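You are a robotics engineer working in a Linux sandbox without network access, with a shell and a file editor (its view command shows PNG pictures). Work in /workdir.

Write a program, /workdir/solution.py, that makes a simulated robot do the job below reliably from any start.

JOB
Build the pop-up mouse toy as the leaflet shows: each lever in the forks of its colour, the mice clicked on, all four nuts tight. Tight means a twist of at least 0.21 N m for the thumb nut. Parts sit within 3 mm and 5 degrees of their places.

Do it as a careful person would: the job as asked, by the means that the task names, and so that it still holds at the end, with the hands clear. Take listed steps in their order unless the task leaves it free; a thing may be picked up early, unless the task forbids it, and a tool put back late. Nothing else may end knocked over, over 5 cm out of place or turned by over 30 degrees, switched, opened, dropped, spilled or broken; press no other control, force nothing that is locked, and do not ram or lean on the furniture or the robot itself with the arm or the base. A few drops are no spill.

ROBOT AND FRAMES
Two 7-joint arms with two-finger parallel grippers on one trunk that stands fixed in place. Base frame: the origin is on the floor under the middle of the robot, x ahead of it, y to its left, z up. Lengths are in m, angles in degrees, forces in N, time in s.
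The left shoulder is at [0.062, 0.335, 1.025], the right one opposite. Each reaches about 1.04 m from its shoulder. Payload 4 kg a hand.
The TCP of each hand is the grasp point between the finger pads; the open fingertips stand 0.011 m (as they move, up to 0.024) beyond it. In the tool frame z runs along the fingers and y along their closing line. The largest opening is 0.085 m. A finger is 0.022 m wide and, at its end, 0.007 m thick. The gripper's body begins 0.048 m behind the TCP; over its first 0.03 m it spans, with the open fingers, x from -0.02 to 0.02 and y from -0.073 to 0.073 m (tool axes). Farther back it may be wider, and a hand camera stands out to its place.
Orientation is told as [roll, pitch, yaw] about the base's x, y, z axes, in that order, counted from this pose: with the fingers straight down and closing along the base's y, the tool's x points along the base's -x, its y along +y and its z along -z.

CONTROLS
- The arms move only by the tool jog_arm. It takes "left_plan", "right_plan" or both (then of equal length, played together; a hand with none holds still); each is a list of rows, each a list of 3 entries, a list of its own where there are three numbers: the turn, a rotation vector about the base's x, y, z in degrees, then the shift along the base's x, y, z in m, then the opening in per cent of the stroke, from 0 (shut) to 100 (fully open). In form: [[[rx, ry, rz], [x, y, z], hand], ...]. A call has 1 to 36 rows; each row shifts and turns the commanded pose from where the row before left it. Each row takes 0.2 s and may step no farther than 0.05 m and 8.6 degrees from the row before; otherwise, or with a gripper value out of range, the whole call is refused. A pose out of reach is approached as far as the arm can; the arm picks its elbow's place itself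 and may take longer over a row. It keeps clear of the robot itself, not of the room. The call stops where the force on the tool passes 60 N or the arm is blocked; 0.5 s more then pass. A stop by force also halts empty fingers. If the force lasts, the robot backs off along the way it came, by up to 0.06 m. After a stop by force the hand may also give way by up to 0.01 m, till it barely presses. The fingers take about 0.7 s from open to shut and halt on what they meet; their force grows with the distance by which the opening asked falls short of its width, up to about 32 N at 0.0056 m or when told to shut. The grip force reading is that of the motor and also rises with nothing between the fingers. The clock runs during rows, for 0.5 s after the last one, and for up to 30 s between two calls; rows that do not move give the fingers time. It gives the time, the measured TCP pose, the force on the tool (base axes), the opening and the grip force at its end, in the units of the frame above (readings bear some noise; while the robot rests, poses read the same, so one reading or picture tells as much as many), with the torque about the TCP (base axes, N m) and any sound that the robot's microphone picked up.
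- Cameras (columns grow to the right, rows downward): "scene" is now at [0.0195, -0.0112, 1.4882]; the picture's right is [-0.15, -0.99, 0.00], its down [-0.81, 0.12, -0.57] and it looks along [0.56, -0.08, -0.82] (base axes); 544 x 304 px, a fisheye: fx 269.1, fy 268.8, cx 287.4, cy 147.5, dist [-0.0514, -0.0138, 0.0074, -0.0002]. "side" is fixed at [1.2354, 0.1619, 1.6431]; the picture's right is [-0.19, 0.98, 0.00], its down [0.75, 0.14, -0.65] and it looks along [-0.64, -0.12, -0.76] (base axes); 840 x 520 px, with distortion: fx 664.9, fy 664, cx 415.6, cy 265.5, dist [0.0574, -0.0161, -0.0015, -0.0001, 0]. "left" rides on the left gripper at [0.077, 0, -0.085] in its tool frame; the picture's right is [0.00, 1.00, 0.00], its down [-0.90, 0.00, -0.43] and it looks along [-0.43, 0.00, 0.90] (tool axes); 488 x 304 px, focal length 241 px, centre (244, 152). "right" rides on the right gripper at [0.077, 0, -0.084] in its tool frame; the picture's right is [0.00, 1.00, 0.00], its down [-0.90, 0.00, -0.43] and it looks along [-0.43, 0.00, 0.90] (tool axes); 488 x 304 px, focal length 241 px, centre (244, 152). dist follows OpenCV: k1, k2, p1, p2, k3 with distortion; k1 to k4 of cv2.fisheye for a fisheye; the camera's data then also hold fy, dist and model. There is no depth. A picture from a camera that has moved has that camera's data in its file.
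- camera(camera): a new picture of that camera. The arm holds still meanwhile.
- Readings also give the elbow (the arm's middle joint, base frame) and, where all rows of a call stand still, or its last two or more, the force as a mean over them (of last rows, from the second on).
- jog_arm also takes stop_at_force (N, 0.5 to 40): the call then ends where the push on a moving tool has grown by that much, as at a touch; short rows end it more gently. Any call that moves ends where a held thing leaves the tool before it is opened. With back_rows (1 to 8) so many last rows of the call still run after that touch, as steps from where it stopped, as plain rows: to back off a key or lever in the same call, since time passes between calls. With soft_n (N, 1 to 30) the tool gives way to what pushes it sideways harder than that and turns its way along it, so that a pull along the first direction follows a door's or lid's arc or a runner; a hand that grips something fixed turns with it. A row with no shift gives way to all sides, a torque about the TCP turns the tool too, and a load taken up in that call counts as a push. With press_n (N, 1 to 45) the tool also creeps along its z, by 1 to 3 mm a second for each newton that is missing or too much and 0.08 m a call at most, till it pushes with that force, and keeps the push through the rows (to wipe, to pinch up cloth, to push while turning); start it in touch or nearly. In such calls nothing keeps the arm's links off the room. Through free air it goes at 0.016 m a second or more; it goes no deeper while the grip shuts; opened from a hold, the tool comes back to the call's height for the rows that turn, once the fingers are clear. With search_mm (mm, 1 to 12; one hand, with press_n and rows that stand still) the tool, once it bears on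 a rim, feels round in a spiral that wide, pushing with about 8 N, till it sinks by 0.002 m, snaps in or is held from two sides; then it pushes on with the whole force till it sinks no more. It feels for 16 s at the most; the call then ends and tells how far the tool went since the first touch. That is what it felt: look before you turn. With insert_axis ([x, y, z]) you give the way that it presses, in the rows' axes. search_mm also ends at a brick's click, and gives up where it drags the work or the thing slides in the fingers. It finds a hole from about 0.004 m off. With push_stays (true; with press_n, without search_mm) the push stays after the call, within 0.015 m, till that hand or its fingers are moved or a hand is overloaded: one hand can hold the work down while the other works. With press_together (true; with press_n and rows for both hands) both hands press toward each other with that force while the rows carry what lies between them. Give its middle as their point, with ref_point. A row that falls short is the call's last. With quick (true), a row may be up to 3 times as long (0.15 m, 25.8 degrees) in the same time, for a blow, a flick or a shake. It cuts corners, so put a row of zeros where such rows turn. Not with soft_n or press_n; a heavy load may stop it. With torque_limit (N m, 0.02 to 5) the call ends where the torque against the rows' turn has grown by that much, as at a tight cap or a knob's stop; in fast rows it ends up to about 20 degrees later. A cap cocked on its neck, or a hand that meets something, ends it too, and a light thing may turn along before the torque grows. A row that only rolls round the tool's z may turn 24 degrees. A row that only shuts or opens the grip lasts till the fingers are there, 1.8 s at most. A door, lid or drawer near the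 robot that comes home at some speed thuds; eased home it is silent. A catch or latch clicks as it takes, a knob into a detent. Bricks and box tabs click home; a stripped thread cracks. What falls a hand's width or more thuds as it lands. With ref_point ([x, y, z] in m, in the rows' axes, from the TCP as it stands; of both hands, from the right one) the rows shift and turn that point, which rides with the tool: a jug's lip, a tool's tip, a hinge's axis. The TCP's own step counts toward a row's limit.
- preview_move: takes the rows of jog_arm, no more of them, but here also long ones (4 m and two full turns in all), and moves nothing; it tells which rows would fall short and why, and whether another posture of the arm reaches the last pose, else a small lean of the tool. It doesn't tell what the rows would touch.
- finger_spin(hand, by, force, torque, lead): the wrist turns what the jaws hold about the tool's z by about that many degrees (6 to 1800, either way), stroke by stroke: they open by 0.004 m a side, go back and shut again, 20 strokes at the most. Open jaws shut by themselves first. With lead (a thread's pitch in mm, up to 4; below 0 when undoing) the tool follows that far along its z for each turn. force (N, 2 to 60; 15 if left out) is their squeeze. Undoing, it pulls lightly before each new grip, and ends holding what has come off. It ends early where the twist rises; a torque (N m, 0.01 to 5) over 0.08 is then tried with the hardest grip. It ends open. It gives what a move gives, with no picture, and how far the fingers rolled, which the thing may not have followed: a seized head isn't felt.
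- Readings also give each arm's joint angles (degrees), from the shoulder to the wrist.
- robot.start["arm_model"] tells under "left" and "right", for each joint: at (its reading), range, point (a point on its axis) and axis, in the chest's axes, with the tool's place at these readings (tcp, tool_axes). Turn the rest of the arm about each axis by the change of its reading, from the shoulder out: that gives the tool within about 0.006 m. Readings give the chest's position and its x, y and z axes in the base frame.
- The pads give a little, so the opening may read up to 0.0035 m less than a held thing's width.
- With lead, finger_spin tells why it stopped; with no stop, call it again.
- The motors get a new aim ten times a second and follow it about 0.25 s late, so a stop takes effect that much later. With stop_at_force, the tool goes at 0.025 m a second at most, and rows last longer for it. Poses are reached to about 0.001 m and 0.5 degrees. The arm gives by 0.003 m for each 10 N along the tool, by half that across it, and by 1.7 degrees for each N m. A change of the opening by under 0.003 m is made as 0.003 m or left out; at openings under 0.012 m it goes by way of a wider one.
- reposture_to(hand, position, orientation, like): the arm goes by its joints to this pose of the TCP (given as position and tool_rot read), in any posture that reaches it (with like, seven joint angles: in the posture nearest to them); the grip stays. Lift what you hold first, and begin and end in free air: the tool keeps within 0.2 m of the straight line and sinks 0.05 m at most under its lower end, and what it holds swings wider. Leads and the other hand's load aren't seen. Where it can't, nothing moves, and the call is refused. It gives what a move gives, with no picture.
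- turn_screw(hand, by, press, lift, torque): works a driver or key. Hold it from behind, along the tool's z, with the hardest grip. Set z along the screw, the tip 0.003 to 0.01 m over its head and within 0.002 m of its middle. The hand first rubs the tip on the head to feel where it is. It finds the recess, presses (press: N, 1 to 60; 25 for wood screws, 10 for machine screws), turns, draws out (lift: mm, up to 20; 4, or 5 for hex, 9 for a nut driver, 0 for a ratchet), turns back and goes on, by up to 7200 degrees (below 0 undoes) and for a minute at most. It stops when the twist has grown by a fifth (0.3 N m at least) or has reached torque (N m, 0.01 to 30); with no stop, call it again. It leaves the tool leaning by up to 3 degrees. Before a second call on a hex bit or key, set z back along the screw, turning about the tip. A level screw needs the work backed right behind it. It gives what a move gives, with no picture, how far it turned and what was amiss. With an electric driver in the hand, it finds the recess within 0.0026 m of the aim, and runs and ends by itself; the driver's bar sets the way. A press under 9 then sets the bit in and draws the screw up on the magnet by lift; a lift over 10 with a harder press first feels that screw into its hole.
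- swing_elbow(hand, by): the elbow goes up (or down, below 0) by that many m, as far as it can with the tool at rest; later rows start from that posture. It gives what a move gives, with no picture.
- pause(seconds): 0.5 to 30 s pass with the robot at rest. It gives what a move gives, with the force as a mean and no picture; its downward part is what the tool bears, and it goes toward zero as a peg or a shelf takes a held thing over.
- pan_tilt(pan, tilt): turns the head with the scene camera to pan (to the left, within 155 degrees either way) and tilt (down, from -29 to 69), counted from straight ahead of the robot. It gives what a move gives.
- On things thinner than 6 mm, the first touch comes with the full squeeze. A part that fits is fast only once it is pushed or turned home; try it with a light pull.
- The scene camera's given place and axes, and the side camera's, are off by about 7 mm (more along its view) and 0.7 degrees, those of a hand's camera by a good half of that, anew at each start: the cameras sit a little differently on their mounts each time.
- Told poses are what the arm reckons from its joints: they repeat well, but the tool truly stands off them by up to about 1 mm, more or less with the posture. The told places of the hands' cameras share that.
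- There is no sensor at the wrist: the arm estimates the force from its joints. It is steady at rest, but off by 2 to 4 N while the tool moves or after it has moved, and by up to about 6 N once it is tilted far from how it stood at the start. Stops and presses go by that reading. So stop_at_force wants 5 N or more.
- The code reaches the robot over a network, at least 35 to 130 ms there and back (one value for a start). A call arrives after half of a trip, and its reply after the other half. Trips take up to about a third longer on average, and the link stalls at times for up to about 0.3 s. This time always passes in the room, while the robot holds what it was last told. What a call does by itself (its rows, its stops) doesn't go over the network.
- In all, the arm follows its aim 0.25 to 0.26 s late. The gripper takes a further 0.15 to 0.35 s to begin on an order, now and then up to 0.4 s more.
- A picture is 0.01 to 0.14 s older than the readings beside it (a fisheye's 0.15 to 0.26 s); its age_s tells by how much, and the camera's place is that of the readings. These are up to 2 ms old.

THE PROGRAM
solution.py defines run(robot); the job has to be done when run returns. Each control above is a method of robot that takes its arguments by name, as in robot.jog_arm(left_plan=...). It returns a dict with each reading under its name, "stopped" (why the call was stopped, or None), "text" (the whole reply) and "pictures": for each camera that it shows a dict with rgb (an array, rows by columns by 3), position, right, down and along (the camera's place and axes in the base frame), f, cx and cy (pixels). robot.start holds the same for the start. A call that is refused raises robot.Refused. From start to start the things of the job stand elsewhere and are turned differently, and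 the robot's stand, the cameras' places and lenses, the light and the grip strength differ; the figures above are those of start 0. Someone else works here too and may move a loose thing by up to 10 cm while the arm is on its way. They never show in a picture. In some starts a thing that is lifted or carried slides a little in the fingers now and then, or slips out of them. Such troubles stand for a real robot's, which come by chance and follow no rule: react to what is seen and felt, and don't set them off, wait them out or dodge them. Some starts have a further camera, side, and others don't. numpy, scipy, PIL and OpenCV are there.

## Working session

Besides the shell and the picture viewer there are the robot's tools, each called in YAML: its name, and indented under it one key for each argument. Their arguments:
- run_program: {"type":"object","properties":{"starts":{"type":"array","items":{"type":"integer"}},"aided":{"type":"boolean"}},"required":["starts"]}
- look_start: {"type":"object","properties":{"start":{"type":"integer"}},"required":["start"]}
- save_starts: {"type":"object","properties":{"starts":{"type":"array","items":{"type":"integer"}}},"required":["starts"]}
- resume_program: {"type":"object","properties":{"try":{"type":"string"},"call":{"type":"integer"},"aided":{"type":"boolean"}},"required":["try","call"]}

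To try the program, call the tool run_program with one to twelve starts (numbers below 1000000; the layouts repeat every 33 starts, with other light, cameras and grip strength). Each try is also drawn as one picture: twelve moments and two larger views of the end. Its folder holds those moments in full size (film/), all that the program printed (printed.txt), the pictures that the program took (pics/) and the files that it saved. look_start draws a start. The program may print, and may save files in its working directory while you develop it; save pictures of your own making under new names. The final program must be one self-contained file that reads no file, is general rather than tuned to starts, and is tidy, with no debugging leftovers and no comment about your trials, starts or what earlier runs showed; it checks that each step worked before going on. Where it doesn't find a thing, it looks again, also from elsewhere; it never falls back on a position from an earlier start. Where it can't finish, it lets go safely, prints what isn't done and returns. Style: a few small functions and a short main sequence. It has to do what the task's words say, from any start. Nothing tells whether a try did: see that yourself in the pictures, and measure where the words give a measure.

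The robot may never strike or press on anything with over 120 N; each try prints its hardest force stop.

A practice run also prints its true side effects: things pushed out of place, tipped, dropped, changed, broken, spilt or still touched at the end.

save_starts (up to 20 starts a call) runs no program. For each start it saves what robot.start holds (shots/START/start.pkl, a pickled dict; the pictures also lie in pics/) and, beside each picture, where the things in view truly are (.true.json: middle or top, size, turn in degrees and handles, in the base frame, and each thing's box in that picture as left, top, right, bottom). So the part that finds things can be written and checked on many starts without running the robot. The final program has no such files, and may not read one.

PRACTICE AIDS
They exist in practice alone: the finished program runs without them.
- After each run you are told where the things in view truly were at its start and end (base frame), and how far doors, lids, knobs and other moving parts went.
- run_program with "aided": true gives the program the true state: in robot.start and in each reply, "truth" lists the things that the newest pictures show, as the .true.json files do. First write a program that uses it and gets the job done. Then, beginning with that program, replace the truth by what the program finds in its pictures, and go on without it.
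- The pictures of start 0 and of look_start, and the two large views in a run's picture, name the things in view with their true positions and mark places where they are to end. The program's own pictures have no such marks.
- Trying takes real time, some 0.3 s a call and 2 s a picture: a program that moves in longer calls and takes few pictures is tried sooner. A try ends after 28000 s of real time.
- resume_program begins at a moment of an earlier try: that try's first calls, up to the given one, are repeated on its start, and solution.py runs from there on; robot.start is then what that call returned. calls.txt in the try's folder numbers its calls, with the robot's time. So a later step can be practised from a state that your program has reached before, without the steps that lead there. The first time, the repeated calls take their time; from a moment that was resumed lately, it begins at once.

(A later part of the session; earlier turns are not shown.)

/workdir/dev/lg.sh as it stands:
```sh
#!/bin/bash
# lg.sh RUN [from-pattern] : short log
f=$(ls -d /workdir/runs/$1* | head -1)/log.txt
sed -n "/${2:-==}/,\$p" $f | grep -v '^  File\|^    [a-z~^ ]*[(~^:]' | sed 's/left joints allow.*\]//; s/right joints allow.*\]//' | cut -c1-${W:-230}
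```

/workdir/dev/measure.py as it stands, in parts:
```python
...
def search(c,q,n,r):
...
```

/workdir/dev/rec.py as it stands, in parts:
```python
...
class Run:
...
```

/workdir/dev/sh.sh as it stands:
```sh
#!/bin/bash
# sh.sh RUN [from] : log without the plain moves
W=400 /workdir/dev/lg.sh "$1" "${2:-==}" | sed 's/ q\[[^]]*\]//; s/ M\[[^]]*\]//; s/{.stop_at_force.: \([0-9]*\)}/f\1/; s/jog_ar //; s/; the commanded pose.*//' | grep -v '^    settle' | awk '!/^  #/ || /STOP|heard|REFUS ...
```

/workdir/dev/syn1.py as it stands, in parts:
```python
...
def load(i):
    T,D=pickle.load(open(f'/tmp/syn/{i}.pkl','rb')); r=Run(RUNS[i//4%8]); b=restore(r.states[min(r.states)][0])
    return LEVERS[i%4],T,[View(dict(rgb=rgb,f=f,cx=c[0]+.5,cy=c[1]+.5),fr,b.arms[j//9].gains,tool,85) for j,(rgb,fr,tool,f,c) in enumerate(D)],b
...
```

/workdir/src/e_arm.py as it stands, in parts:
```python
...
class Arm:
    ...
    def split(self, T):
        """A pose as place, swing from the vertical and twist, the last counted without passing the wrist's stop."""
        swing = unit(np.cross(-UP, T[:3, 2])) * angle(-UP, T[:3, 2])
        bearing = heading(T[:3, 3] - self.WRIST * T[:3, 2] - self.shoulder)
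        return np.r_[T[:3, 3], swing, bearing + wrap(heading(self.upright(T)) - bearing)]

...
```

```bash
cd /workdir; dev/sh.sh 026_start164 "front left spacer" | head -150 | cut -c1-190
```

```text
== front left spacer (state at call 497, t911)
- approach
plan 0.3s spacer right w20 pick [686.5 -218.2 810.5 -179.7 -19.5 44.0] lean 20 put [658.7 171.2 820.4 -180.0 -19.9 45.9] lean 20 final True
see_part spacer [692.8 -214.0 783.1 -0.3 0.1 -14.1] d[1.7 -0.5 1.4][-0.2 -0.4 1.7] 
see_around 0.1s spacer tray d[-1.0 -0.6 -0.6][-0.7 -0.0 0.0]
plan 0.3s spacer right w20 pick [688.1 -218.8 811.9 179.9 -19.7 45.9] lean 20 put [658.7 171.2 820.4 -180.0 -19.9 45.9] lean 20 final True
- grip
- line_up
see_held [664.0 176.7 888.3 6.9 -4.8 -14.4] d[0.8 0.9 0.5][5.8 -6.3 -0.0] score 0.64 
see_base [653.7 71.5 750.0 -0.1 0.2 -14.1] d[-1.8 0.8 0.3][0.1 0.2 0.0] 
- lower
  #507 t930 r 20 f6 p[658.3 173.1 899.0] r[-0.6 13.1 -134.1] F[0.5 -1.4 1.6] g18.8 STOP row 10 (right hand) touch 
over spacer [-1.1 -0.8 77.9]
  #509 t933 r 18 f6 p[658.0 172.1 898.9] r[-0.3 12.8 -134.2] F[0.1 -1.9 1.0] g18.8 STOP row 6 (right hand) touch 
over spacer [-1.4 -1.8 77.8]
  #511 t936 r 15 f6 p[656.7 171.8 899.0] r[-0.6 12.5 -134.2] F[1.0 -1.8 0.9] g18.8 STOP row 5 (right hand) touch 
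over spacer [-2.7 -2.1 77.9]
  #513 t938 r 15 f6 p[656.6 171.8 899.0] r[-0.6 12.5 -134.2] F[0.9 -1.7 0.8] g18.8 STOP row 5 (right hand) touch 
over spacer [-2.8 -2.1 77.9]
  #515 t940 r 15 f6 p[655.4 171.2 897.4] r[-0.6 12.1 -134.2] F[0.0 0.1 1.1] g18.8 STOP row 4 (right hand) touch 
over spacer [-4.0 -2.7 76.3]
  #517 t944 r 15 f6 p[655.9 170.5 883.9] r[-0.6 11.5 -134.3] F[0.7 -1.0 1.8] g18.8 STOP row 13 (right hand) touch 
over spacer [-3.5 -3.4 62.8]
- slide_home
  #519 t950 r 24 f7 p[659.8 173.9 850.1] r[-0.6 11.2 -134.2] F[-0.1 -1.1 0.8] g18.8 STOP row 17 (right hand) touch 
over spacer [1.0 1.0 29.0]
  #521 t952 r 12 f8 p[660.2 172.7 850.0] r[-0.6 11.2 -133.7] F[0.6 -1.3 -0.4] g18.3 STOP row 5 (right hand) touch 
over spacer [1.4 -0.2 28.9]
  #523 t955 r 12 f9 p[658.8 173.2 849.9] r[-1.1 11.3 -134.6] F[0.3 -0.7 0.0] g18.3 STOP row 5 (right hand) touch 
over spacer [-0.0 0.3 28.8]
  #525 t958 r 12 f10 p[658.5 174.0 849.6] r[-0.7 11.4 -134.0] F[-0.2 -0.7 0.5] g18.3 STOP row 6 (right hand) touch 
over spacer [-0.3 1.1 28.5]
  #527 t960 r 12 f11 p[658.6 173.5 849.7] r[-0.6 11.5 -134.5] F[0.1 -1.0 0.8] g18.3 STOP row 6 (right hand) touch 
over spacer [-0.2 0.6 28.6]
  #529 t963 r 12 f12 p[658.7 172.5 850.1] r[-0.6 11.3 -133.6] F[0.9 -1.3 0.5] g18.3 STOP row 6 (right hand) touch 
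over spacer [-0.1 -0.4 29.0]
  #531 t966 r 12 f13 p[659.8 172.6 849.2] r[-0.9 11.3 -134.6] F[0.5 -2.0 0.5] g18.3 STOP row 7 (right hand) touch 
over spacer [1.0 -0.3 28.1]
  #533 t968 r 12 f14 p[659.6 172.8 849.3] r[-0.4 11.4 -134.2] F[1.3 -1.7 1.4] g18.3 STOP row 7 (right hand) touch 
over spacer [0.8 -0.1 28.2]
  #535 t971 r 12 f15 p[658.4 174.1 848.7] r[-0.7 11.0 -134.2] F[-0.6 -2.3 1.7] g18.3 STOP row 7 (right hand) touch 
over spacer [-0.4 1.2 27.6]
  #537 t974 r 12 f16 p[660.1 173.7 849.1] r[-0.7 11.3 -133.8] F[-2.4 -3.9 2.7] g18.3 STOP row 7 (right hand) touch 
over spacer [1.3 0.8 28.0]
  #539 t977 r 12 f17 p[659.3 174.5 848.4] r[-0.7 11.4 -134.6] F[-1.6 -2.2 2.9] g18.3 STOP row 8 (right hand) touch 
over spacer [0.5 1.6 27.3]
  #541 t980 r 12 f18 p[658.0 174.1 847.8] r[-0.6 11.0 -134.3] F[-0.7 -1.8 1.7] g18.3 STOP row 9 (right hand) touch 
over spacer [-0.8 1.2 26.7]
  #543 t984 r 12 f19 p[658.2 173.3 846.1] r[-0.7 11.5 -134.3] F[0.6 0.8 0.4] g18.3 STOP row 10 (right hand) touch 
over spacer [-0.6 0.4 25.0]
  #545 t987 r 12 f20 p[656.5 173.9 842.8] r[-0.6 11.5 -133.9] F[0.4 1.0 2.2] g18.3 STOP row 11 (right hand) touch 
over spacer [-2.3 1.0 21.7]
  #547 t991 r 9 f21 p[657.1 173.4 842.8] r[-0.9 11.1 -134.3] F[-0.5 0.0 0.8] g18.3 STOP row 9 (right hand) touch 
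- let_go
see_base [656.2 78.8 750.3 -0.2 0.4 -18.0] d[2.5 7.3 0.3][-0.1 0.2 -4.0] 
see_part spacer [670.3 181.9 791.9 -0.2 0.5 -43.1] d[8.6 5.2 -0.0][0.0 0.3 -29.0] 
misfit front left spacer [-0.8 -1.7 -0.1 0.2 0.2 -25.0] across 1.9 up -0.1 turn 0.3 fast False 
inspect front left spacer True
== front right spacer (state at call 552, t996)
- approach
plan 0.3s spacer right w20 pick [692.0 -277.4 811.8 -179.6 -0.0 40.2] lean 0 put [607.5 -14.4 822.9 -180.0 0.5 12.0] lean 0 final True
see_part spacer [692.9 -278.1 783.1 -0.1 0.2 17.3] d[1.0 -0.9 1.3][-0.4 -0.1 7.1] 
see_around 0.1s spacer tray d[0.7 0.2 -0.6][0.1 0.3 0.1]
plan 0.3s spacer right w20 pick [692.9 -278.0 813.1 180.0 0.2 47.3] lean 0 put [607.5 -14.4 822.9 -180.0 0.5 12.0] lean 0 final True
- grip
- line_up
see_held [607.0 -14.4 888.5 -0.5 0.4 -18.0] d[-0.1 -0.0 -0.1][-0.1 0.2 -0.0] score 0.67 
see_base [656.5 79.2 749.9 -0.1 0.3 -18.2] d[0.3 0.4 -0.5][0.1 -0.1 -0.2] 
- lower
over spacer [0.3 0.2 55.5]
- slide_home
over spacer [0.1 0.3 -0.3]
- let_go
see_base [656.7 79.5 749.6 -0.0 0.3 -18.0] d[0.1 0.3 -0.2][0.1 -0.0 0.2] 
see_part spacer [607.2 -13.5 791.9 -0.3 1.2 -19.8] d[0.0 0.4 -0.2][0.1 0.9 -1.6] 
misfit front right spacer [-0.5 0.2 0.1 -0.3 0.9 -1.8] across 0.5 up 0.1 turn 0.9 fast False 
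inspect front right spacer True
== cheese board (state at call 569, t1030)
- approach
plan 0.0s board right w33 pick [754.7 -268.4 793.9 179.3 -0.2 90.0] lean 1 put [635.4 62.3 843.9 -179.7 0.0 72.0] lean 0 final True
see_part board [788.3 -246.7 771.2 -0.5 0.1 -0.1] d[1.8 -1.4 1.0][-0.7 0.8 -0.1] 
see_around 0.1s spacer tray d[0.6 -0.4 0.7][-0.1 -0.6 -0.1]
plan 0.0s board right w33 pick [756.8 -269.4 795.7 -179.9 0.5 89.9] lean 1 put [635.4 62.3 843.9 -179.7 0.0 72.0] lean 0 final True
- grip
- line_up
see_held [672.0 74.0 860.4 0.1 0.3 -18.5] d[-0.0 -0.4 -0.4][0.2 -0.1 -0.3] score 0.81 
see_base [657.2 78.0 749.8 -0.3 -0.1 -18.1] d[0.5 -1.5 0.2][-0.4 -0.3 -0.1] 
- lower
  #579 t1051 r 18 f6 p[635.7 62.0 854.4] r[0.5 0.0 -107.7] F[2.4 -0.4 1.0] g33.1 STOP row 16 (right hand) touch 
over board [0.2 0.2 9.8]
- slide_home
  #581 t1054 r 6 f7 p[636.4 61.8 854.2] r[0.2 -0.5 -107.9] F[2.1 -0.5 0.9] g33.6 STOP row 5 (right hand) touch 
over board [0.9 0.0 9.6]
  #583 t1056 r 4 f8 p[636.4 61.2 854.0] r[-0.2 -0.7 -107.9] F[1.9 -0.9 0.5] g33.6 STOP row 4 (right hand) touch 
over board [0.9 -0.6 9.4]
  #585 t1058 r 4 f9 p[635.3 62.6 854.2] r[0.0 -0.6 -107.9] F[1.6 -1.8 0.6] g33.6 STOP row 4 (right hand) touch 
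over board [-0.2 0.8 9.6]
  #587 t1060 r 4 f10 p[634.9 62.5 854.5] r[0.1 -0.5 -107.9] F[1.7 -2.3 0.1] g33.6 STOP row 4 (right hand) touch 
over board [-0.6 0.7 9.9]
  #589 t1063 r 4 f11 p[634.6 62.4 854.5] r[0.1 -0.5 -107.9] F[1.2 -1.5 1.7] g33.1 STOP row 4 (right hand) touch 
over board [-0.9 0.6 9.9]
  #591 t1065 r 4 f12 p[636.1 61.1 854.2] r[-0.1 -0.4 -108.0] F[1.2 -0.6 0.2] g33.6 STOP row 4 (right hand) touch 
over board [0.6 -0.7 9.6]
  #593 t1068 r 4 f13 p[636.2 61.0 854.0] r[-0.1 -0.3 -108.0] F[1.0 -0.6 1.8] g33.6 STOP row 4 (right hand) touch 
over board [0.7 -0.8 9.4]
  #595 t1070 r 4 f14 p[636.4 61.9 853.5] r[0.3 -0.5 -108.1] F[2.3 -1.5 1.0] g33.6 STOP row 4 (right hand) touch 
over board [0.9 0.1 8.9]
over board [1.2 0.3 8.6]
over board [1.1 0.4 8.7]
over board [0.7 0.8 8.8]
over board [-0.4 1.2 8.8]
over board [-1.0 1.1 9.0]
over board [-0.6 0.4 9.3]
- let_go
see_base [656.3 78.1 750.0 -0.4 -0.1 -18.4] d[-0.8 0.1 0.2][-0.1 -0.0 -0.3] 
see_part board [671.6 73.2 831.5 3.3 6.0 -18.0] d[-0.9 -0.2 11.7][5.3 4.6 -0.1] 
misfit cheese board [0.1 -0.3 11.4 3.6 6.1 0.4] across 0.3 up 11.4 turn 7.1 fast False 
inspect cheese board False
- approach
plan 0.0s board left w33 pick [650.8 102.9 857.2 -174.0 -3.2 71.6] lean 7 put [648.9 105.4 841.1 179.9 0.4 71.6] lean 0 final True
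see_base [658.3 79.0 749.8 -0.0 -0.4 -17.8] d[1.9 0.9 -0.3][0.2 -0.4 0.7] 
see_part board [672.9 74.4 832.0 3.5 5.3 -17.2] d[1.3 1.2 0.5][-0.0 -0.7 0.8] 
see_around 0.0s
plan 0.0s board left w33 pick [637.5 60.0 854.6 -174.7 -3.4 72.5] lean 6 put [634.4 61.7 841.4 179.9 0.4 71.6] lean 0 final True
see_base [657.8 78.9 749.7 0.3 -0.4 -17.8] d[-0.5 -0.0 -0.0][0.3 -0.1 -0.0] 
see_part board [672.3 74.4 831.7 3.6 5.6 -17.2] d[-0.6 -0.1 -0.3][0.2 0.3 0.0] 
see_around 0.0s
plan 0.0s board left w33 pick [650.9 103.6 857.2 -174.3 -3.5 72.5] lean 7 put [648.9 105.4 841.1 179.9 0.4 71.6] lean 0 final True
see_base [658.3 78.7 750.0 -0.0 -0.6 -17.8] d[0.5 -0.2 0.3][-0.4 -0.1 0.0] 
see_part board [672.7 74.0 831.9 3.5 5.4 -17.2] d[0.4 -0.3 0.3][-0.2 -0.2 -0.0] 
see_around 0.0s
plan 0.0s board left w33 pick [651.2 103.4 857.3 -174.6 -3.4 72.4] lean 6 put [648.9 105.4 841.1 179.9 0.4 71.6] lean 0 final True
- grip
- line_up
see_held [671.7 74.8 861.8 0.1 -0.1 -18.4] d[-0.0 0.9 -0.4][0.4 -0.1 -0.0] score 0.78 
see_base [658.1 78.9 749.9 -0.1 -0.3 -17.9] d[-0.3 0.3 -0.1][0.0 0.4 -0.1] 
- lower
  #629 t1126 l 18 f6 p[650.3 105.2 856.8] r[0.5 -0.2 -108.0] F[1.3 -1.4 0.0] g33.6 STOP row 11 (left hand) touch 
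over board [0.2 0.1 15.5]
  #631 t1130 l 20 f6 p[650.8 105.1 856.3] r[0.3 -0.4 -108.0] F[0.4 0.0 -0.6] g33.6 STOP row 12 (left hand) touch 
over board [0.7 0.0 15.0]
  #633 t1134 l 20 f6 p[650.4 106.1 857.4] r[0.0 -0.4 -107.8] F[0.4 -0.1 0.4] g33.6 STOP row 11 (left hand) touch 
over board [0.3 1.0 16.1]
  #635 t1138 l 18 f6 p[650.5 106.0 856.8] r[0.4 -0.3 -107.8] F[0.4 0.5 0.9] g33.6 STOP row 11 (left hand) touch 
over board [0.4 0.9 15.5]
  #637 t1141 l 18 f6 p[648.8 105.3 856.3] r[0.3 -0.2 -107.9] F[-0.3 0.6 -0.9] g33.6 STOP row 11 (left hand) touch 
over board [-1.3 0.2 15.0]
  #639 t1145 l 20 f6 p[650.2 104.9 859.1] r[0.3 -1.1 -107.8] F[1.4 1.1 -0.8] g33.6 STOP row 11 (left hand) touch 
over board [0.1 -0.2 17.8]
  #641 t1148 l 18 f6 p[650.5 103.2 858.7] r[0.2 -0.1 -108.1] F[0.2 -0.3 -0.1] g33.6 STOP row 10 (left hand) touch 
```

```bash
cd /workdir/dev; export OMP_NUM_THREADS=1 OPENBLAS_NUM_THREADS=1; A=1 ./sh.sh 026_start164 "front left spacer" | head -18 | cut -c1-160; python - <<'E'
from rec import *
r=Run('026_start164'); print([c for c in r.looks if 495<c<560])
E
Z=2 C=1 python rec.py /tmp/o.png 026_start164 505 552; grep -h -A1 "^- line_up" -A6 ../runs/02[1356]_*/log.txt | grep -B0 "^see_held" | python -c "
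import sys,re
for l in sys.stdin:
    m=re.search(r' d\[(\S+) (\S+) (\S+)\]\[(\S+) (\S+) (\S+)\]',l); v=[float(x) for x in m.groups()]
    if (v[3]**2+v[4]**2)**.5>2.5 or abs(v[2])>2: print(l.strip()[:170])
"
```

```text
== front left spacer (state at call 497, t911)
- approach
plan 0.3s spacer right w20 pick [686.5 -218.2 810.5 -179.7 -19.5 44.0] lean 20 put [658.7 171.2 820.4 -180.0 -19.9 45.9] lean 20 final True
  #498 t914 r 7  p[686.9 -218.2 860.9] r[-0.2 19.7 -135.8] F[0.0 -1.0 -0.3] g85.3  
see_part spacer [692.8 -214.0 783.1 -0.3 0.1 -14.1] d[1.7 -0.5 1.4][-0.2 -0.4 1.7] 
see_around 0.1s spacer tray d[-1.0 -0.6 -0.6][-0.7 -0.0 0.0]
plan 0.3s spacer right w20 pick [688.1 -218.8 811.9 179.9 -19.7 45.9] lean 20 put [658.7 171.2 820.4 -180.0 -19.9 45.9] lean 20 final True
- grip
  #500 t916 r 4  p[688.3 -218.8 860.4] r[0.5 19.8 -134.0] F[-0.3 0.6 -0.5] g34.5  
  #501 t917 r 2  p[687.6 -219.5 836.2] r[-0.2 19.6 -134.2] F[-0.3 -0.7 1.2] g34.5  
  #502 t920 r 8 f7 p[688.4 -218.6 811.3] r[-0.2 19.6 -134.3] F[0.0 -2.4 0.1] g34.5  
  #503 t921 r 3  p[688.2 -218.5 812.7] r[0.1 20.1 -134.2] F[0.4 -2.2 0.0] g20.0  
- line_up
  #504 t926 r 21  p[658.4 171.1 916.6] r[0.3 19.8 -134.0] F[0.3 -0.8 -0.2] g18.8  
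see_held [664.0 176.7 888.3 6.9 -4.8 -14.4] d[0.8 0.9 0.5][5.8 -6.3 -0.0] score 0.64 
see_base [653.7 71.5 750.0 -0.1 0.2 -14.1] d[-1.8 0.8 0.3][0.1 0.2 0.0] 
- lower
  #506 t928 r 3  p[659.0 173.3 905.0] r[-0.5 13.2 -134.1] F[0.9 -1.0 1.4] g18.8  right hand out of reach, approached as far as the arm can: row 2 (row 2: joint 
[497, 499, 505, 552, 554]
see_held [584.5 144.7 859.9 -0.0 -4.6 2.6] d[1.2 0.2 -6.3][0.3 -5.3 0.2] score 0.71 err[-0.4 0.0 -3.4] yaw-0.4 tilt 4.6/4Traceback (most recent call last):
  File "<string>", line 4, in <module>
    m=re.search(r' d\[(\S+) (\S+) (\S+)\]\[(\S+) (\S+) (\S+)\]',l); v=[float(x) for x in m.groups()]
                                                                                         ^^^^^^^^
AttributeError: 'NoneType' object has no attribute 'groups'
```

View /tmp/o.png

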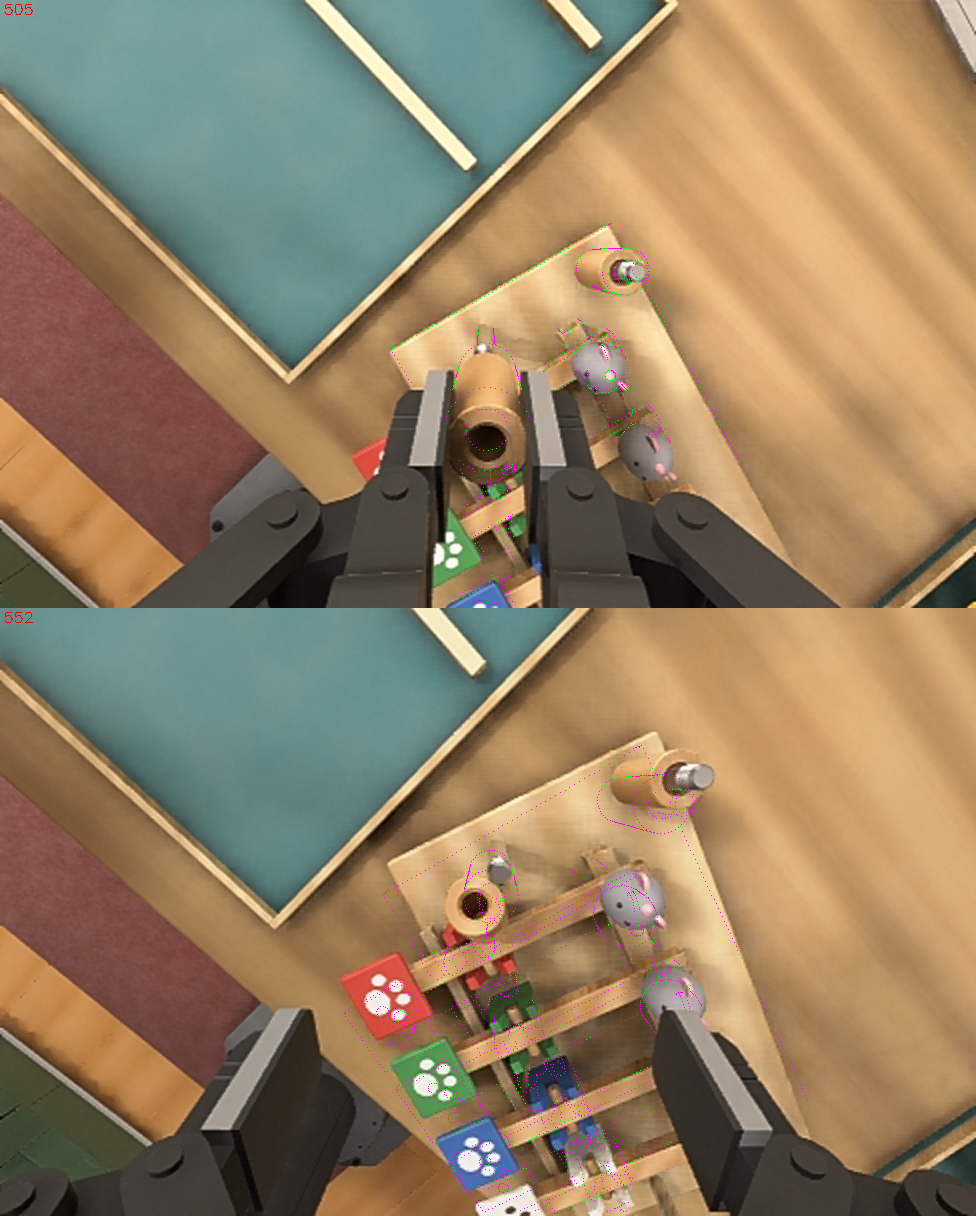

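```bash
cd /workdir; grep -A16 "#504 " runs/026_start164/log.txt | cut -c1-420; grep -A6 "#551 " runs/026_start164/log.txt | cut -c1-200; echo; grep -c "out of reach" runs/02[1356]_*/log.txt; grep -h "out of reach" runs/02[1356]_*/log.txt | sed 's/F\[.*q\[/q[/' | cut -c1-260 | head -40; python - <<'E'
import pickle
s=pickle.load(open('/workdir/shots/0/start.pkl','rb'))
m=s['arm_model']['right']
print({k:(v if k!='joints' else [j['range'] for j in v]) for k,v in m.items()})
E
```

```text
  #504 t926 jog_ar r 21  p[658.4 171.1 916.6] r[0.3 19.8 -134.0] F[0.3 -0.8 -0.2] M[0.00 -0.04 -0.10] g18.8 q[43 60 14 36 -16 66 12]  
see_held [664.0 176.7 888.3 6.9 -4.8 -14.4] d[0.8 0.9 0.5][5.8 -6.3 -0.0] score 0.64 
    settle base 0.80 0.4s
see_base [653.7 71.5 750.0 -0.1 0.2 -14.1] d[-1.8 0.8 0.3][0.1 0.2 0.0] 
- lower
  #506 t928 jog_ar r 3  p[659.0 173.3 905.0] r[-0.5 13.2 -134.1] F[0.9 -1.0 1.4] M[-0.12 0.25 0.03] g18.8 q[39 75 15 2 -17 90 7]  right hand out of reach, approached as far as the arm can: row 2 (row 2: joint 4 at its end (1 is at the shoulder); short by 0.003 m and 2.0 degrees)
  #507 t930 jog_ar r 20 {'stop_at_force': 6} p[658.3 173.1 899.0] r[-0.6 13.1 -134.1] F[0.5 -1.4 1.6] M[-0.06 0.23 0.08] g18.8 q[40 73 16 7 -18 87 8] STOP row 10 (right hand) touch 
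over spacer [-1.1 -0.8 77.9]
  #508 t931 jog_ar r 2  p[658.4 172.2 899.1] r[-0.5 12.8 -134.2] F[0.5 -1.4 0.4] M[-0.01 0.18 -0.01] g18.8 q[40 74 17 4 -19 89 7]  right hand out of reach, approached as far as the arm can: row 1 (row 1: joint 4 at its end (1 is at the shoulder); short by 0.004 m and 2.0 degrees)
  #509 t933 jog_ar r 18 {'stop_at_force': 6} p[658.0 172.1 898.9] r[-0.3 12.8 -134.2] F[0.1 -1.9 1.0] M[0.12 0.13 0.02] g18.8 q[40 73 17 7 -19 88 8] STOP row 6 (right hand) touch 
over spacer [-1.4 -1.8 77.8]
  #510 t934 jog_ar r 2  p[656.9 171.9 899.0] r[-0.5 12.5 -134.3] F[1.1 -1.8 0.8] M[0.12 0.32 0.02] g18.8 q[40 75 18 2 -20 91 7]  right hand out of reach, approached as far as the arm can: row 1 (row 1: joint 4 at its end (1 is at the shoulder); short by 0.004 m and 2.0 degrees)
  #511 t936 jog_ar r 15 {'stop_at_force': 6} p[656.7 171.8 899.0] r[-0.6 12.5 -134.2] F[1.0 -1.8 0.9] M[0.14 0.34 0.05] g18.8 q[40 75 18 2 -20 91 7] STOP row 5 (right hand) touch 
over spacer [-2.7 -2.1 77.9]
  #512 t936 jog_ar r 2  p[656.7 171.8 899.0] r[-0.6 12.4 -134.2] F[1.2 -1.6 0.5] M[0.16 0.33 0.04] g18.8 q[40 75 18 2 -20 91 7]  right hand out of reach, approached as far as the arm can: row 1 (row 1: joint 4 at its end (1 is at the shoulder); short by 0.005 m and 1.0 degrees)
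  #513 t938 jog_ar r 15 {'stop_at_force': 6} p[656.6 171.8 899.0] r[-0.6 12.5 -134.2] F[0.9 -1.7 0.8] M[0.15 0.31 0.02] g18.8 q[40 74 18 4 -20 90 7] STOP row 5 (right hand) touch 
over spacer [-2.8 -2.1 77.9]
  #551 t996 jog_ar r 4  p[644.5 159.8 892.0] r[-0.5 11.1 -134.1] F[1.5 -0.9 0.0] M[0.10 0.29 0.07] g85.3 q[50 76 96 22 -94 95 18]  
    settle base 0.63 0.6s
see_base [656.2 78.8 750.3 -0.2 0.4 -18.0] d[2.5 7.3 0.3][-0.1 0.2 -4.0] 
    settle spacer 0.55 0.0s
    settle spacer 0.48 0.1s
see_part spacer [670.3 181.9 791.9 -0.2 0.5 -43.1] d[8.6 5.2 -0.0][0.0 0.3 -29.0] 
misfit front left spacer [-0.8 -1.7 -0.1 0.2 0.2 -25.0] across 1.9 up -0.1 turn 0.3 fast False 

runs/021_start141/log.txt:0
runs/021_start142/log.txt:0
runs/021_start143/log.txt:0
runs/021_start144/log.txt:0
runs/021_start154/log.txt:0
runs/021_start155/log.txt:0
runs/023_start145/log.txt:0
runs/023_start146/log.txt:0
runs/023_start147/log.txt:0
runs/023_start148/log.txt:0
runs/025_start149/log.txt:0
runs/025_start150/log.txt:0
runs/025_start151/log.txt:0
runs/025_start153/log.txt:0
runs/025_start157/log.txt:0
runs/025_start158/log.txt:0
runs/026_start159/log.txt:0
runs/026_start160/log.txt:0
runs/026_start163/log.txt:0
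runs/026_start164/log.txt:6
runs/026_start178/log.txt:0
runs/026_start179/log.txt:0
  #506 t928 jog_ar r 3  p[659.0 173.3 905.0] r[-0.5 13.2 -134.1] q[39 75 15 2 -17 90 7]  right hand out of reach, approached as far as the arm can: row 2 (row 2: joint 4 at its end (1 is at the shoulder); short by 0.003 m and 2.0 degrees)
  #508 t931 jog_ar r 2  p[658.4 172.2 899.1] r[-0.5 12.8 -134.2] q[40 74 17 4 -19 89 7]  right hand out of reach, approached as far as the arm can: row 1 (row 1: joint 4 at its end (1 is at the shoulder); short by 0.004 m and 2.0 degrees)
  #510 t934 jog_ar r 2  p[656.9 171.9 899.0] r[-0.5 12.5 -134.3] q[40 75 18 2 -20 91 7]  right hand out of reach, approached as far as the arm can: row 1 (row 1: joint 4 at its end (1 is at the shoulder); short by 0.004 m and 2.0 degrees)
  #512 t936 jog_ar r 2  p[656.7 171.8 899.0] r[-0.6 12.4 -134.2] q[40 75 18 2 -20 91 7]  right hand out of reach, approached as far as the arm can: row 1 (row 1: joint 4 at its end (1 is at the shoulder); short by 0.005 m and 1.0 degrees)
  #514 t939 jog_ar r 2  p[655.3 171.6 898.9] r[-0.6 12.3 -134.3] q[40 74 18 3 -20 90 7]  right hand out of reach, approached as far as the arm can: row 1 (row 1: joint 4 at its end (1 is at the shoulder); short by 0.004 m and 1.0 degrees)
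  #516 t941 jog_ar r 2  p[655.2 171.1 898.2] r[-0.6 12.2 -134.2] q[40 75 18 3 -19 90 7]  right hand out of reach, approached as far as the arm can: row 1 (row 1: joint 4 at its end (1 is at the shoulder); short by 0.006 m and 1.0 degrees)
{'at': [-0.39, 19.26, -38.11, 82.52, 11.86, 82.27, 142.23], 'range': [[-175.0, 175.0], [-126.0, 126.0], [-175.0, 175.0], [2.0, 145.0], [-175.0, 175.0], [-117.0, 117.0], [-175.0, 175.0]], 'point': [[0.06, -0.33, -0.1284], [0.06, -0.3354, 0.0], [0.1293, -0.3422, 0.1986], [0.195, -0.3377, 0.3985], [0.3546, -0.2062, 0.3718], [0.4375, -0.1418, 0.3576], [0.4374, -0.1416, 0.1901]], 'axis': [[0.0, 0.0, 1.0], [0.0068, 1.0, 0.0], [-0.3298, 0.0022, -0.944], [-0.5773, 0.7908, 0.2036], [-0.7835, -0.6066, 0.1344], [-0.6122, 0.7907, -0.0001], [-0.0001, 0.0001, 1.0]], 'slides': [False, False, False, False, False, False, False], 'tcp': [0.4375, -0.1417, 0.0481], 'tool_axes': [[-1.0, 0.0004, -0.0001], [0.0004, 1.0, -0.0001], [0.0001, -0.0001, -1.0]]}
```

```bash
cd /workdir; python - <<'E'
import glob,re,collections
S=collections.defaultdict(list)
for f in sorted(glob.glob('runs/02[1356]_*/log.txt')):
    L=open(f).read().split('\n')
    for i,l in enumerate(L):
        if l.startswith('misfit') and L[i-3].startswith('    settle'):
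            a,b=[re.match(r'    settle (.*) (\S+) \S+s',x) for x in L[i-3:i-1]]
            S[a[1].split()[-1]].append((float(a[2]),float(b[2]),f[-11:-8],L[i+1].split()[-1][0]))
        if l.startswith('see_held'):
            m=re.search(r' d\[(\S+) (\S+) (\S+)\]\[(\S+) (\S+) (\S+)\]',l); v=[float(x) for x in m.groups()]
            if (v[3]**2+v[4]**2)**.5>2.5 or abs(v[2])>2: print(f[-11:-8],l[:150],'|',[x for x in L[i:i+40] if x.startswith('over')][:3])
for k,v in S.items(): print(k,len(v),sorted(v)[:14],sorted(v)[len(v)//2])
E
```

```text
141 see_held [584.5 144.7 859.9 -0.0 -4.6 2.6] d[1.2 0.2 -6.3][0.3 -5.3 0.2] score 0.71 err[-0.4 0.0 -3.4] yaw-0.4 tilt 4.6/4 | ['over red lever [-0.3 0.4 -1.3]']
141 see_held [585.6 98.3 862.2 0.2 -4.0 2.5] d[0.4 0.2 -3.6][0.5 -4.2 0.1] score 0.73 err[0.8 0.7 0.9] yaw0.5 tilt 4.1/4 | ['over green lever [0.1 -0.2 1.2]']
143 see_held [560.1 -56.6 859.3 0.2 0.3 -19.5] d[0.6 -0.4 -5.7][0.2 0.5 -0.1] score 0.64 err[1.6 -0.6 -2.8] yaw-0.5 tilt 0.4/4 | ['over blue lever [0.5 -0.2 -1.2]']
145 see_held [580.8 -45.6 869.0 -0.6 4.0 -7.3] d[1.0 0.3 3.2][-0.4 4.6 -0.3] score 0.59 err[-0.5 0.2 1.4] yaw-0.3 tilt 4.1/4 | ['over green lever [-0.3 0.0 3.4]', 'over green lever [-0.0 -0.4 3.1]', 'over green lever [-0.0 -0.2 3.0]']
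146 see_held [574.3 18.8 862.0 0.4 -2.2 10.2] d[0.6 -0.3 -3.4][0.6 -2.2 -0.5] score 0.77 err[0.8 -0.8 -0.7] yaw-0.8 tilt 2.3/2 | ['over green lever [0.2 -0.1 0.1]']
147 see_held [578.7 85.1 860.1 1.1 1.8 0.9] d[-0.7 0.5 -4.7][1.2 1.7 -0.1] score 0.66 err[-1.9 1.1 -6.1] yaw-0.1 tilt 2.1/4 | ['over blue lever [-0.2 -0.5 -1.4]']
147 see_held [607.2 4.1 871.3 -0.0 0.2 16.0] d[0.1 0.7 -2.2][-0.2 0.0 -0.4] score 0.63 err[-67.8 0.1 29.3] yaw165.0 tilt 0.2/0 | ['over nut [-0.5 -0.4 7.4]']
148 see_held [591.4 -92.7 859.2 -1.0 -0.6 -2.2] d[1.5 -0.2 -6.3][-0.6 -0.7 -0.7] score 0.69 err[0.3 -1.8 -4.7] yaw-1.2 tilt 1.2/11 | ['over blue lever [0.4 0.5 -1.1]']
148 see_held [590.5 -138.2 868.4 0.5 5.7 -0.8] d[0.7 -0.3 2.4][0.4 5.6 0.4] score 0.66 err[-1.4 -0.4 -1.6] yaw0.2 tilt 5.8/2 | ['over white lever [-1.1 0.1 6.7]', 'over white lever [0.1 -0.3 1.7]']
148 see_held [684.3 33.2 885.7 0.7 0.2 -30.8] d[-1.3 -0.8 -2.8][0.2 -0.5 -0.0] score 0.63 err[0.3 -0.8 -3.3] yaw9.2 tilt 0.7/1 | ['over spacer [0.2 -0.2 72.2]', 'over spacer [1.0 -0.4 72.4]', 'over spacer [0.5 1.3 73.4]']
148 see_held [615.3 -171.0 886.0 -0.9 0.1 -90.4] d[-0.2 0.0 -2.4][0.1 0.3 -0.2] score 0.66 err[1.3 0.0 -2.0] yaw-86.4 tilt 0.9/0 | ['over spacer [0.2 -0.3 56.4]', 'over spacer [0.5 -0.5 0.1]']
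148 see_held [614.8 -173.6 868.2 0.9 -3.1 -119.8] d[-0.3 -2.1 -5.3][-2.1 0.4 -0.1] score 0.71 err[-0.2 -0.6 -2.8] yaw135.2 tilt 3.2/5 | ['over nut [0.6 -0.4 6.7]']
151 see_held [559.9 -15.2 862.8 -0.2 0.4 16.9] d[-0.0 -0.6 -2.7][-0.1 0.9 0.2] score 0.80  | ['over green lever [0.3 -0.5 0.4]']
151 see_held [571.7 -58.2 862.5 0.2 -4.4 16.6] d[0.4 -0.0 -3.3][1.4 -4.5 0.2] score 0.72  | ['over blue lever [0.2 -0.5 1.5]']
153 see_held [539.1 43.4 862.4 0.2 -3.9 2.5] d[0.8 -0.0 -3.2][0.3 -4.0 0.2] score 0.76  | ['over blue lever [0.3 -0.4 0.8]']
158 see_held [614.6 -57.3 861.9 0.4 2.2 3.2] d[1.3 0.3 -3.6][-0.2 2.1 -0.3] score 0.78  | ['over blue lever [0.5 -0.2 0.4]']
160 see_held [598.5 -10.9 868.3 -0.2 3.0 11.3] d[1.4 0.7 2.5][-0.8 2.8 -0.1] score 0.67  | ['over blue lever [-0.3 -0.1 2.8]', 'over blue lever [0.1 -0.2 2.9]', 'over blue lever [0.9 -0.5 2.6]']
163 see_held [601.2 -2.7 866.6 -0.2 6.7 -1.7] d[1.5 -0.1 1.0][0.2 6.6 -0.0] score 0.64  | ['over white lever [-1.3 -0.7 -1.4]']
164 see_held [664.0 176.7 888.3 6.9 -4.8 -14.4] d[0.8 0.9 0.5][5.8 -6.3 -0.0] score 0.64  | ['over spacer [-1.1 -0.8 77.9]', 'over spacer [-1.4 -1.8 77.8]', 'over spacer [-2.7 -2.1 77.9]']
178 see_held [569.0 -139.7 868.7 -0.6 5.5 -6.2] d[-0.2 0.3 3.5][0.4 5.5 -0.1] score 0.65  | ['over white lever [0.5 -0.3 2.1]', 'over white lever [0.2 0.3 1.5]']
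178 see_held [571.6 -139.6 802.7 -0.8 -1.1 -6.5] d[1.9 -0.4 -7.3][-0.4 -0.9 0.1] score 0.68  | ['over white lever [0.5 -0.3 2.1]', 'over white lever [0.2 0.3 1.5]']
lever 89 [(0.63, 0.7, '178', 'F'), (0.68, 0.7, '144', 'T'), (0.69, 0.7, '155', 'T'), (0.7, 0.7, '145', 'T'), (0.71, 0.7, '147', 'T'), (0.71, 0.71, '145', 'T'), (0.71, 0.71, '179', 'T'), (0.71, 0.71, '179', 'T'), (0.71, 0.72, '147', 'T'), (0.71, 0.72, '158', 'T'), (0.72, 0.71, '163', 'T'), (0.72, 0.72, '154', 'T'), (0.72, 0.73, '142', 'T'), (0.72, 0.73, '145', 'T')] (0.76, 0.76, '151', 'T')
mouse 90 [(0.63, 0.63, '149', 'T'), (0.63, 0.63, '160', 'T'), (0.63, 0.64, '145', 'T'), (0.63, 0.64, '147', 'T'), (0.64, 0.64, '145', 'T'), (0.64, 0.64, '157', 'T'), (0.64, 0.65, '154', 'F'), (0.65, 0.64, '145', 'F'), (0.65, 0.65, '149', 'T'), (0.65, 0.65, '179', 'T'), (0.66, 0.66, '153', 'T'), (0.66, 0.66, '155', 'T'), (0.67, 0.67, '142', 'T'), (0.67, 0.67, '147', 'T')] (0.72, 0.72, '155', 'T')
spacer 76 [(0.55, 0.48, '164', 'T'), (0.62, 0.61, '142', 'T'), (0.63, 0.63, '157', 'T'), (0.63, 0.64, '164', 'T'), (0.65, 0.64, '179', 'T'), (0.65, 0.65, '158', 'T'), (0.68, 0.66, '153', 'T'), (0.68, 0.68, '153', 'T'), (0.68, 0.7, '157', 'T'), (0.71, 0.7, '142', 'T'), (0.71, 0.7, '148', 'T'), (0.71, 0.71, '157', 'T'), (0.72, 0.71, '142', 'T'), (0.72, 0.71, '159', 'T')] (0.75, 0.77, '143', 'T')
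board 18 [(0.69, 0.87, '164', 'F'), (0.84, 0.84, '148', 'T'), (0.85, 0.85, '142', 'T'), (0.85, 0.85, '149', 'T'), (0.85, 0.85, '160', 'T'), (0.86, 0.86, '153', 'T'), (0.86, 0.86, '157', 'T'), (0.86, 0.86, '179', 'T'), (0.87, 0.87, '151', 'T'), (0.88, 0.88, '144', 'T'), (0.88, 0.89, '155', 'T'), (0.89, 0.89, '158', 'T'), (0.89, 0.89, '159', 'T'), (0.89, 0.89, '178', 'T')] (0.88, 0.88, '144', 'T')
nut 68 [(0.5, 0.49, '160', 'T'), (0.5, 0.53, '160', 'T'), (0.5, 0.54, '160', 'T'), (0.52, 0.52, '142', 'T'), (0.54, 0.55, '141', 'T'), (0.59, 0.6, '154', 'T'), (0.63, 0.62, '144', 'T'), (0.66, 0.64, '141', 'T'), (0.69, 0.68, '178', 'T'), (0.69, 0.69, '178', 'T'), (0.7, 0.7, '159', 'T'), (0.72, 0.72, '142', 'T'), (0.73, 0.74, '153', 'T'), (0.73, 0.74, '154', 'T')] (0.76, 0.79, '158', 'T')
```

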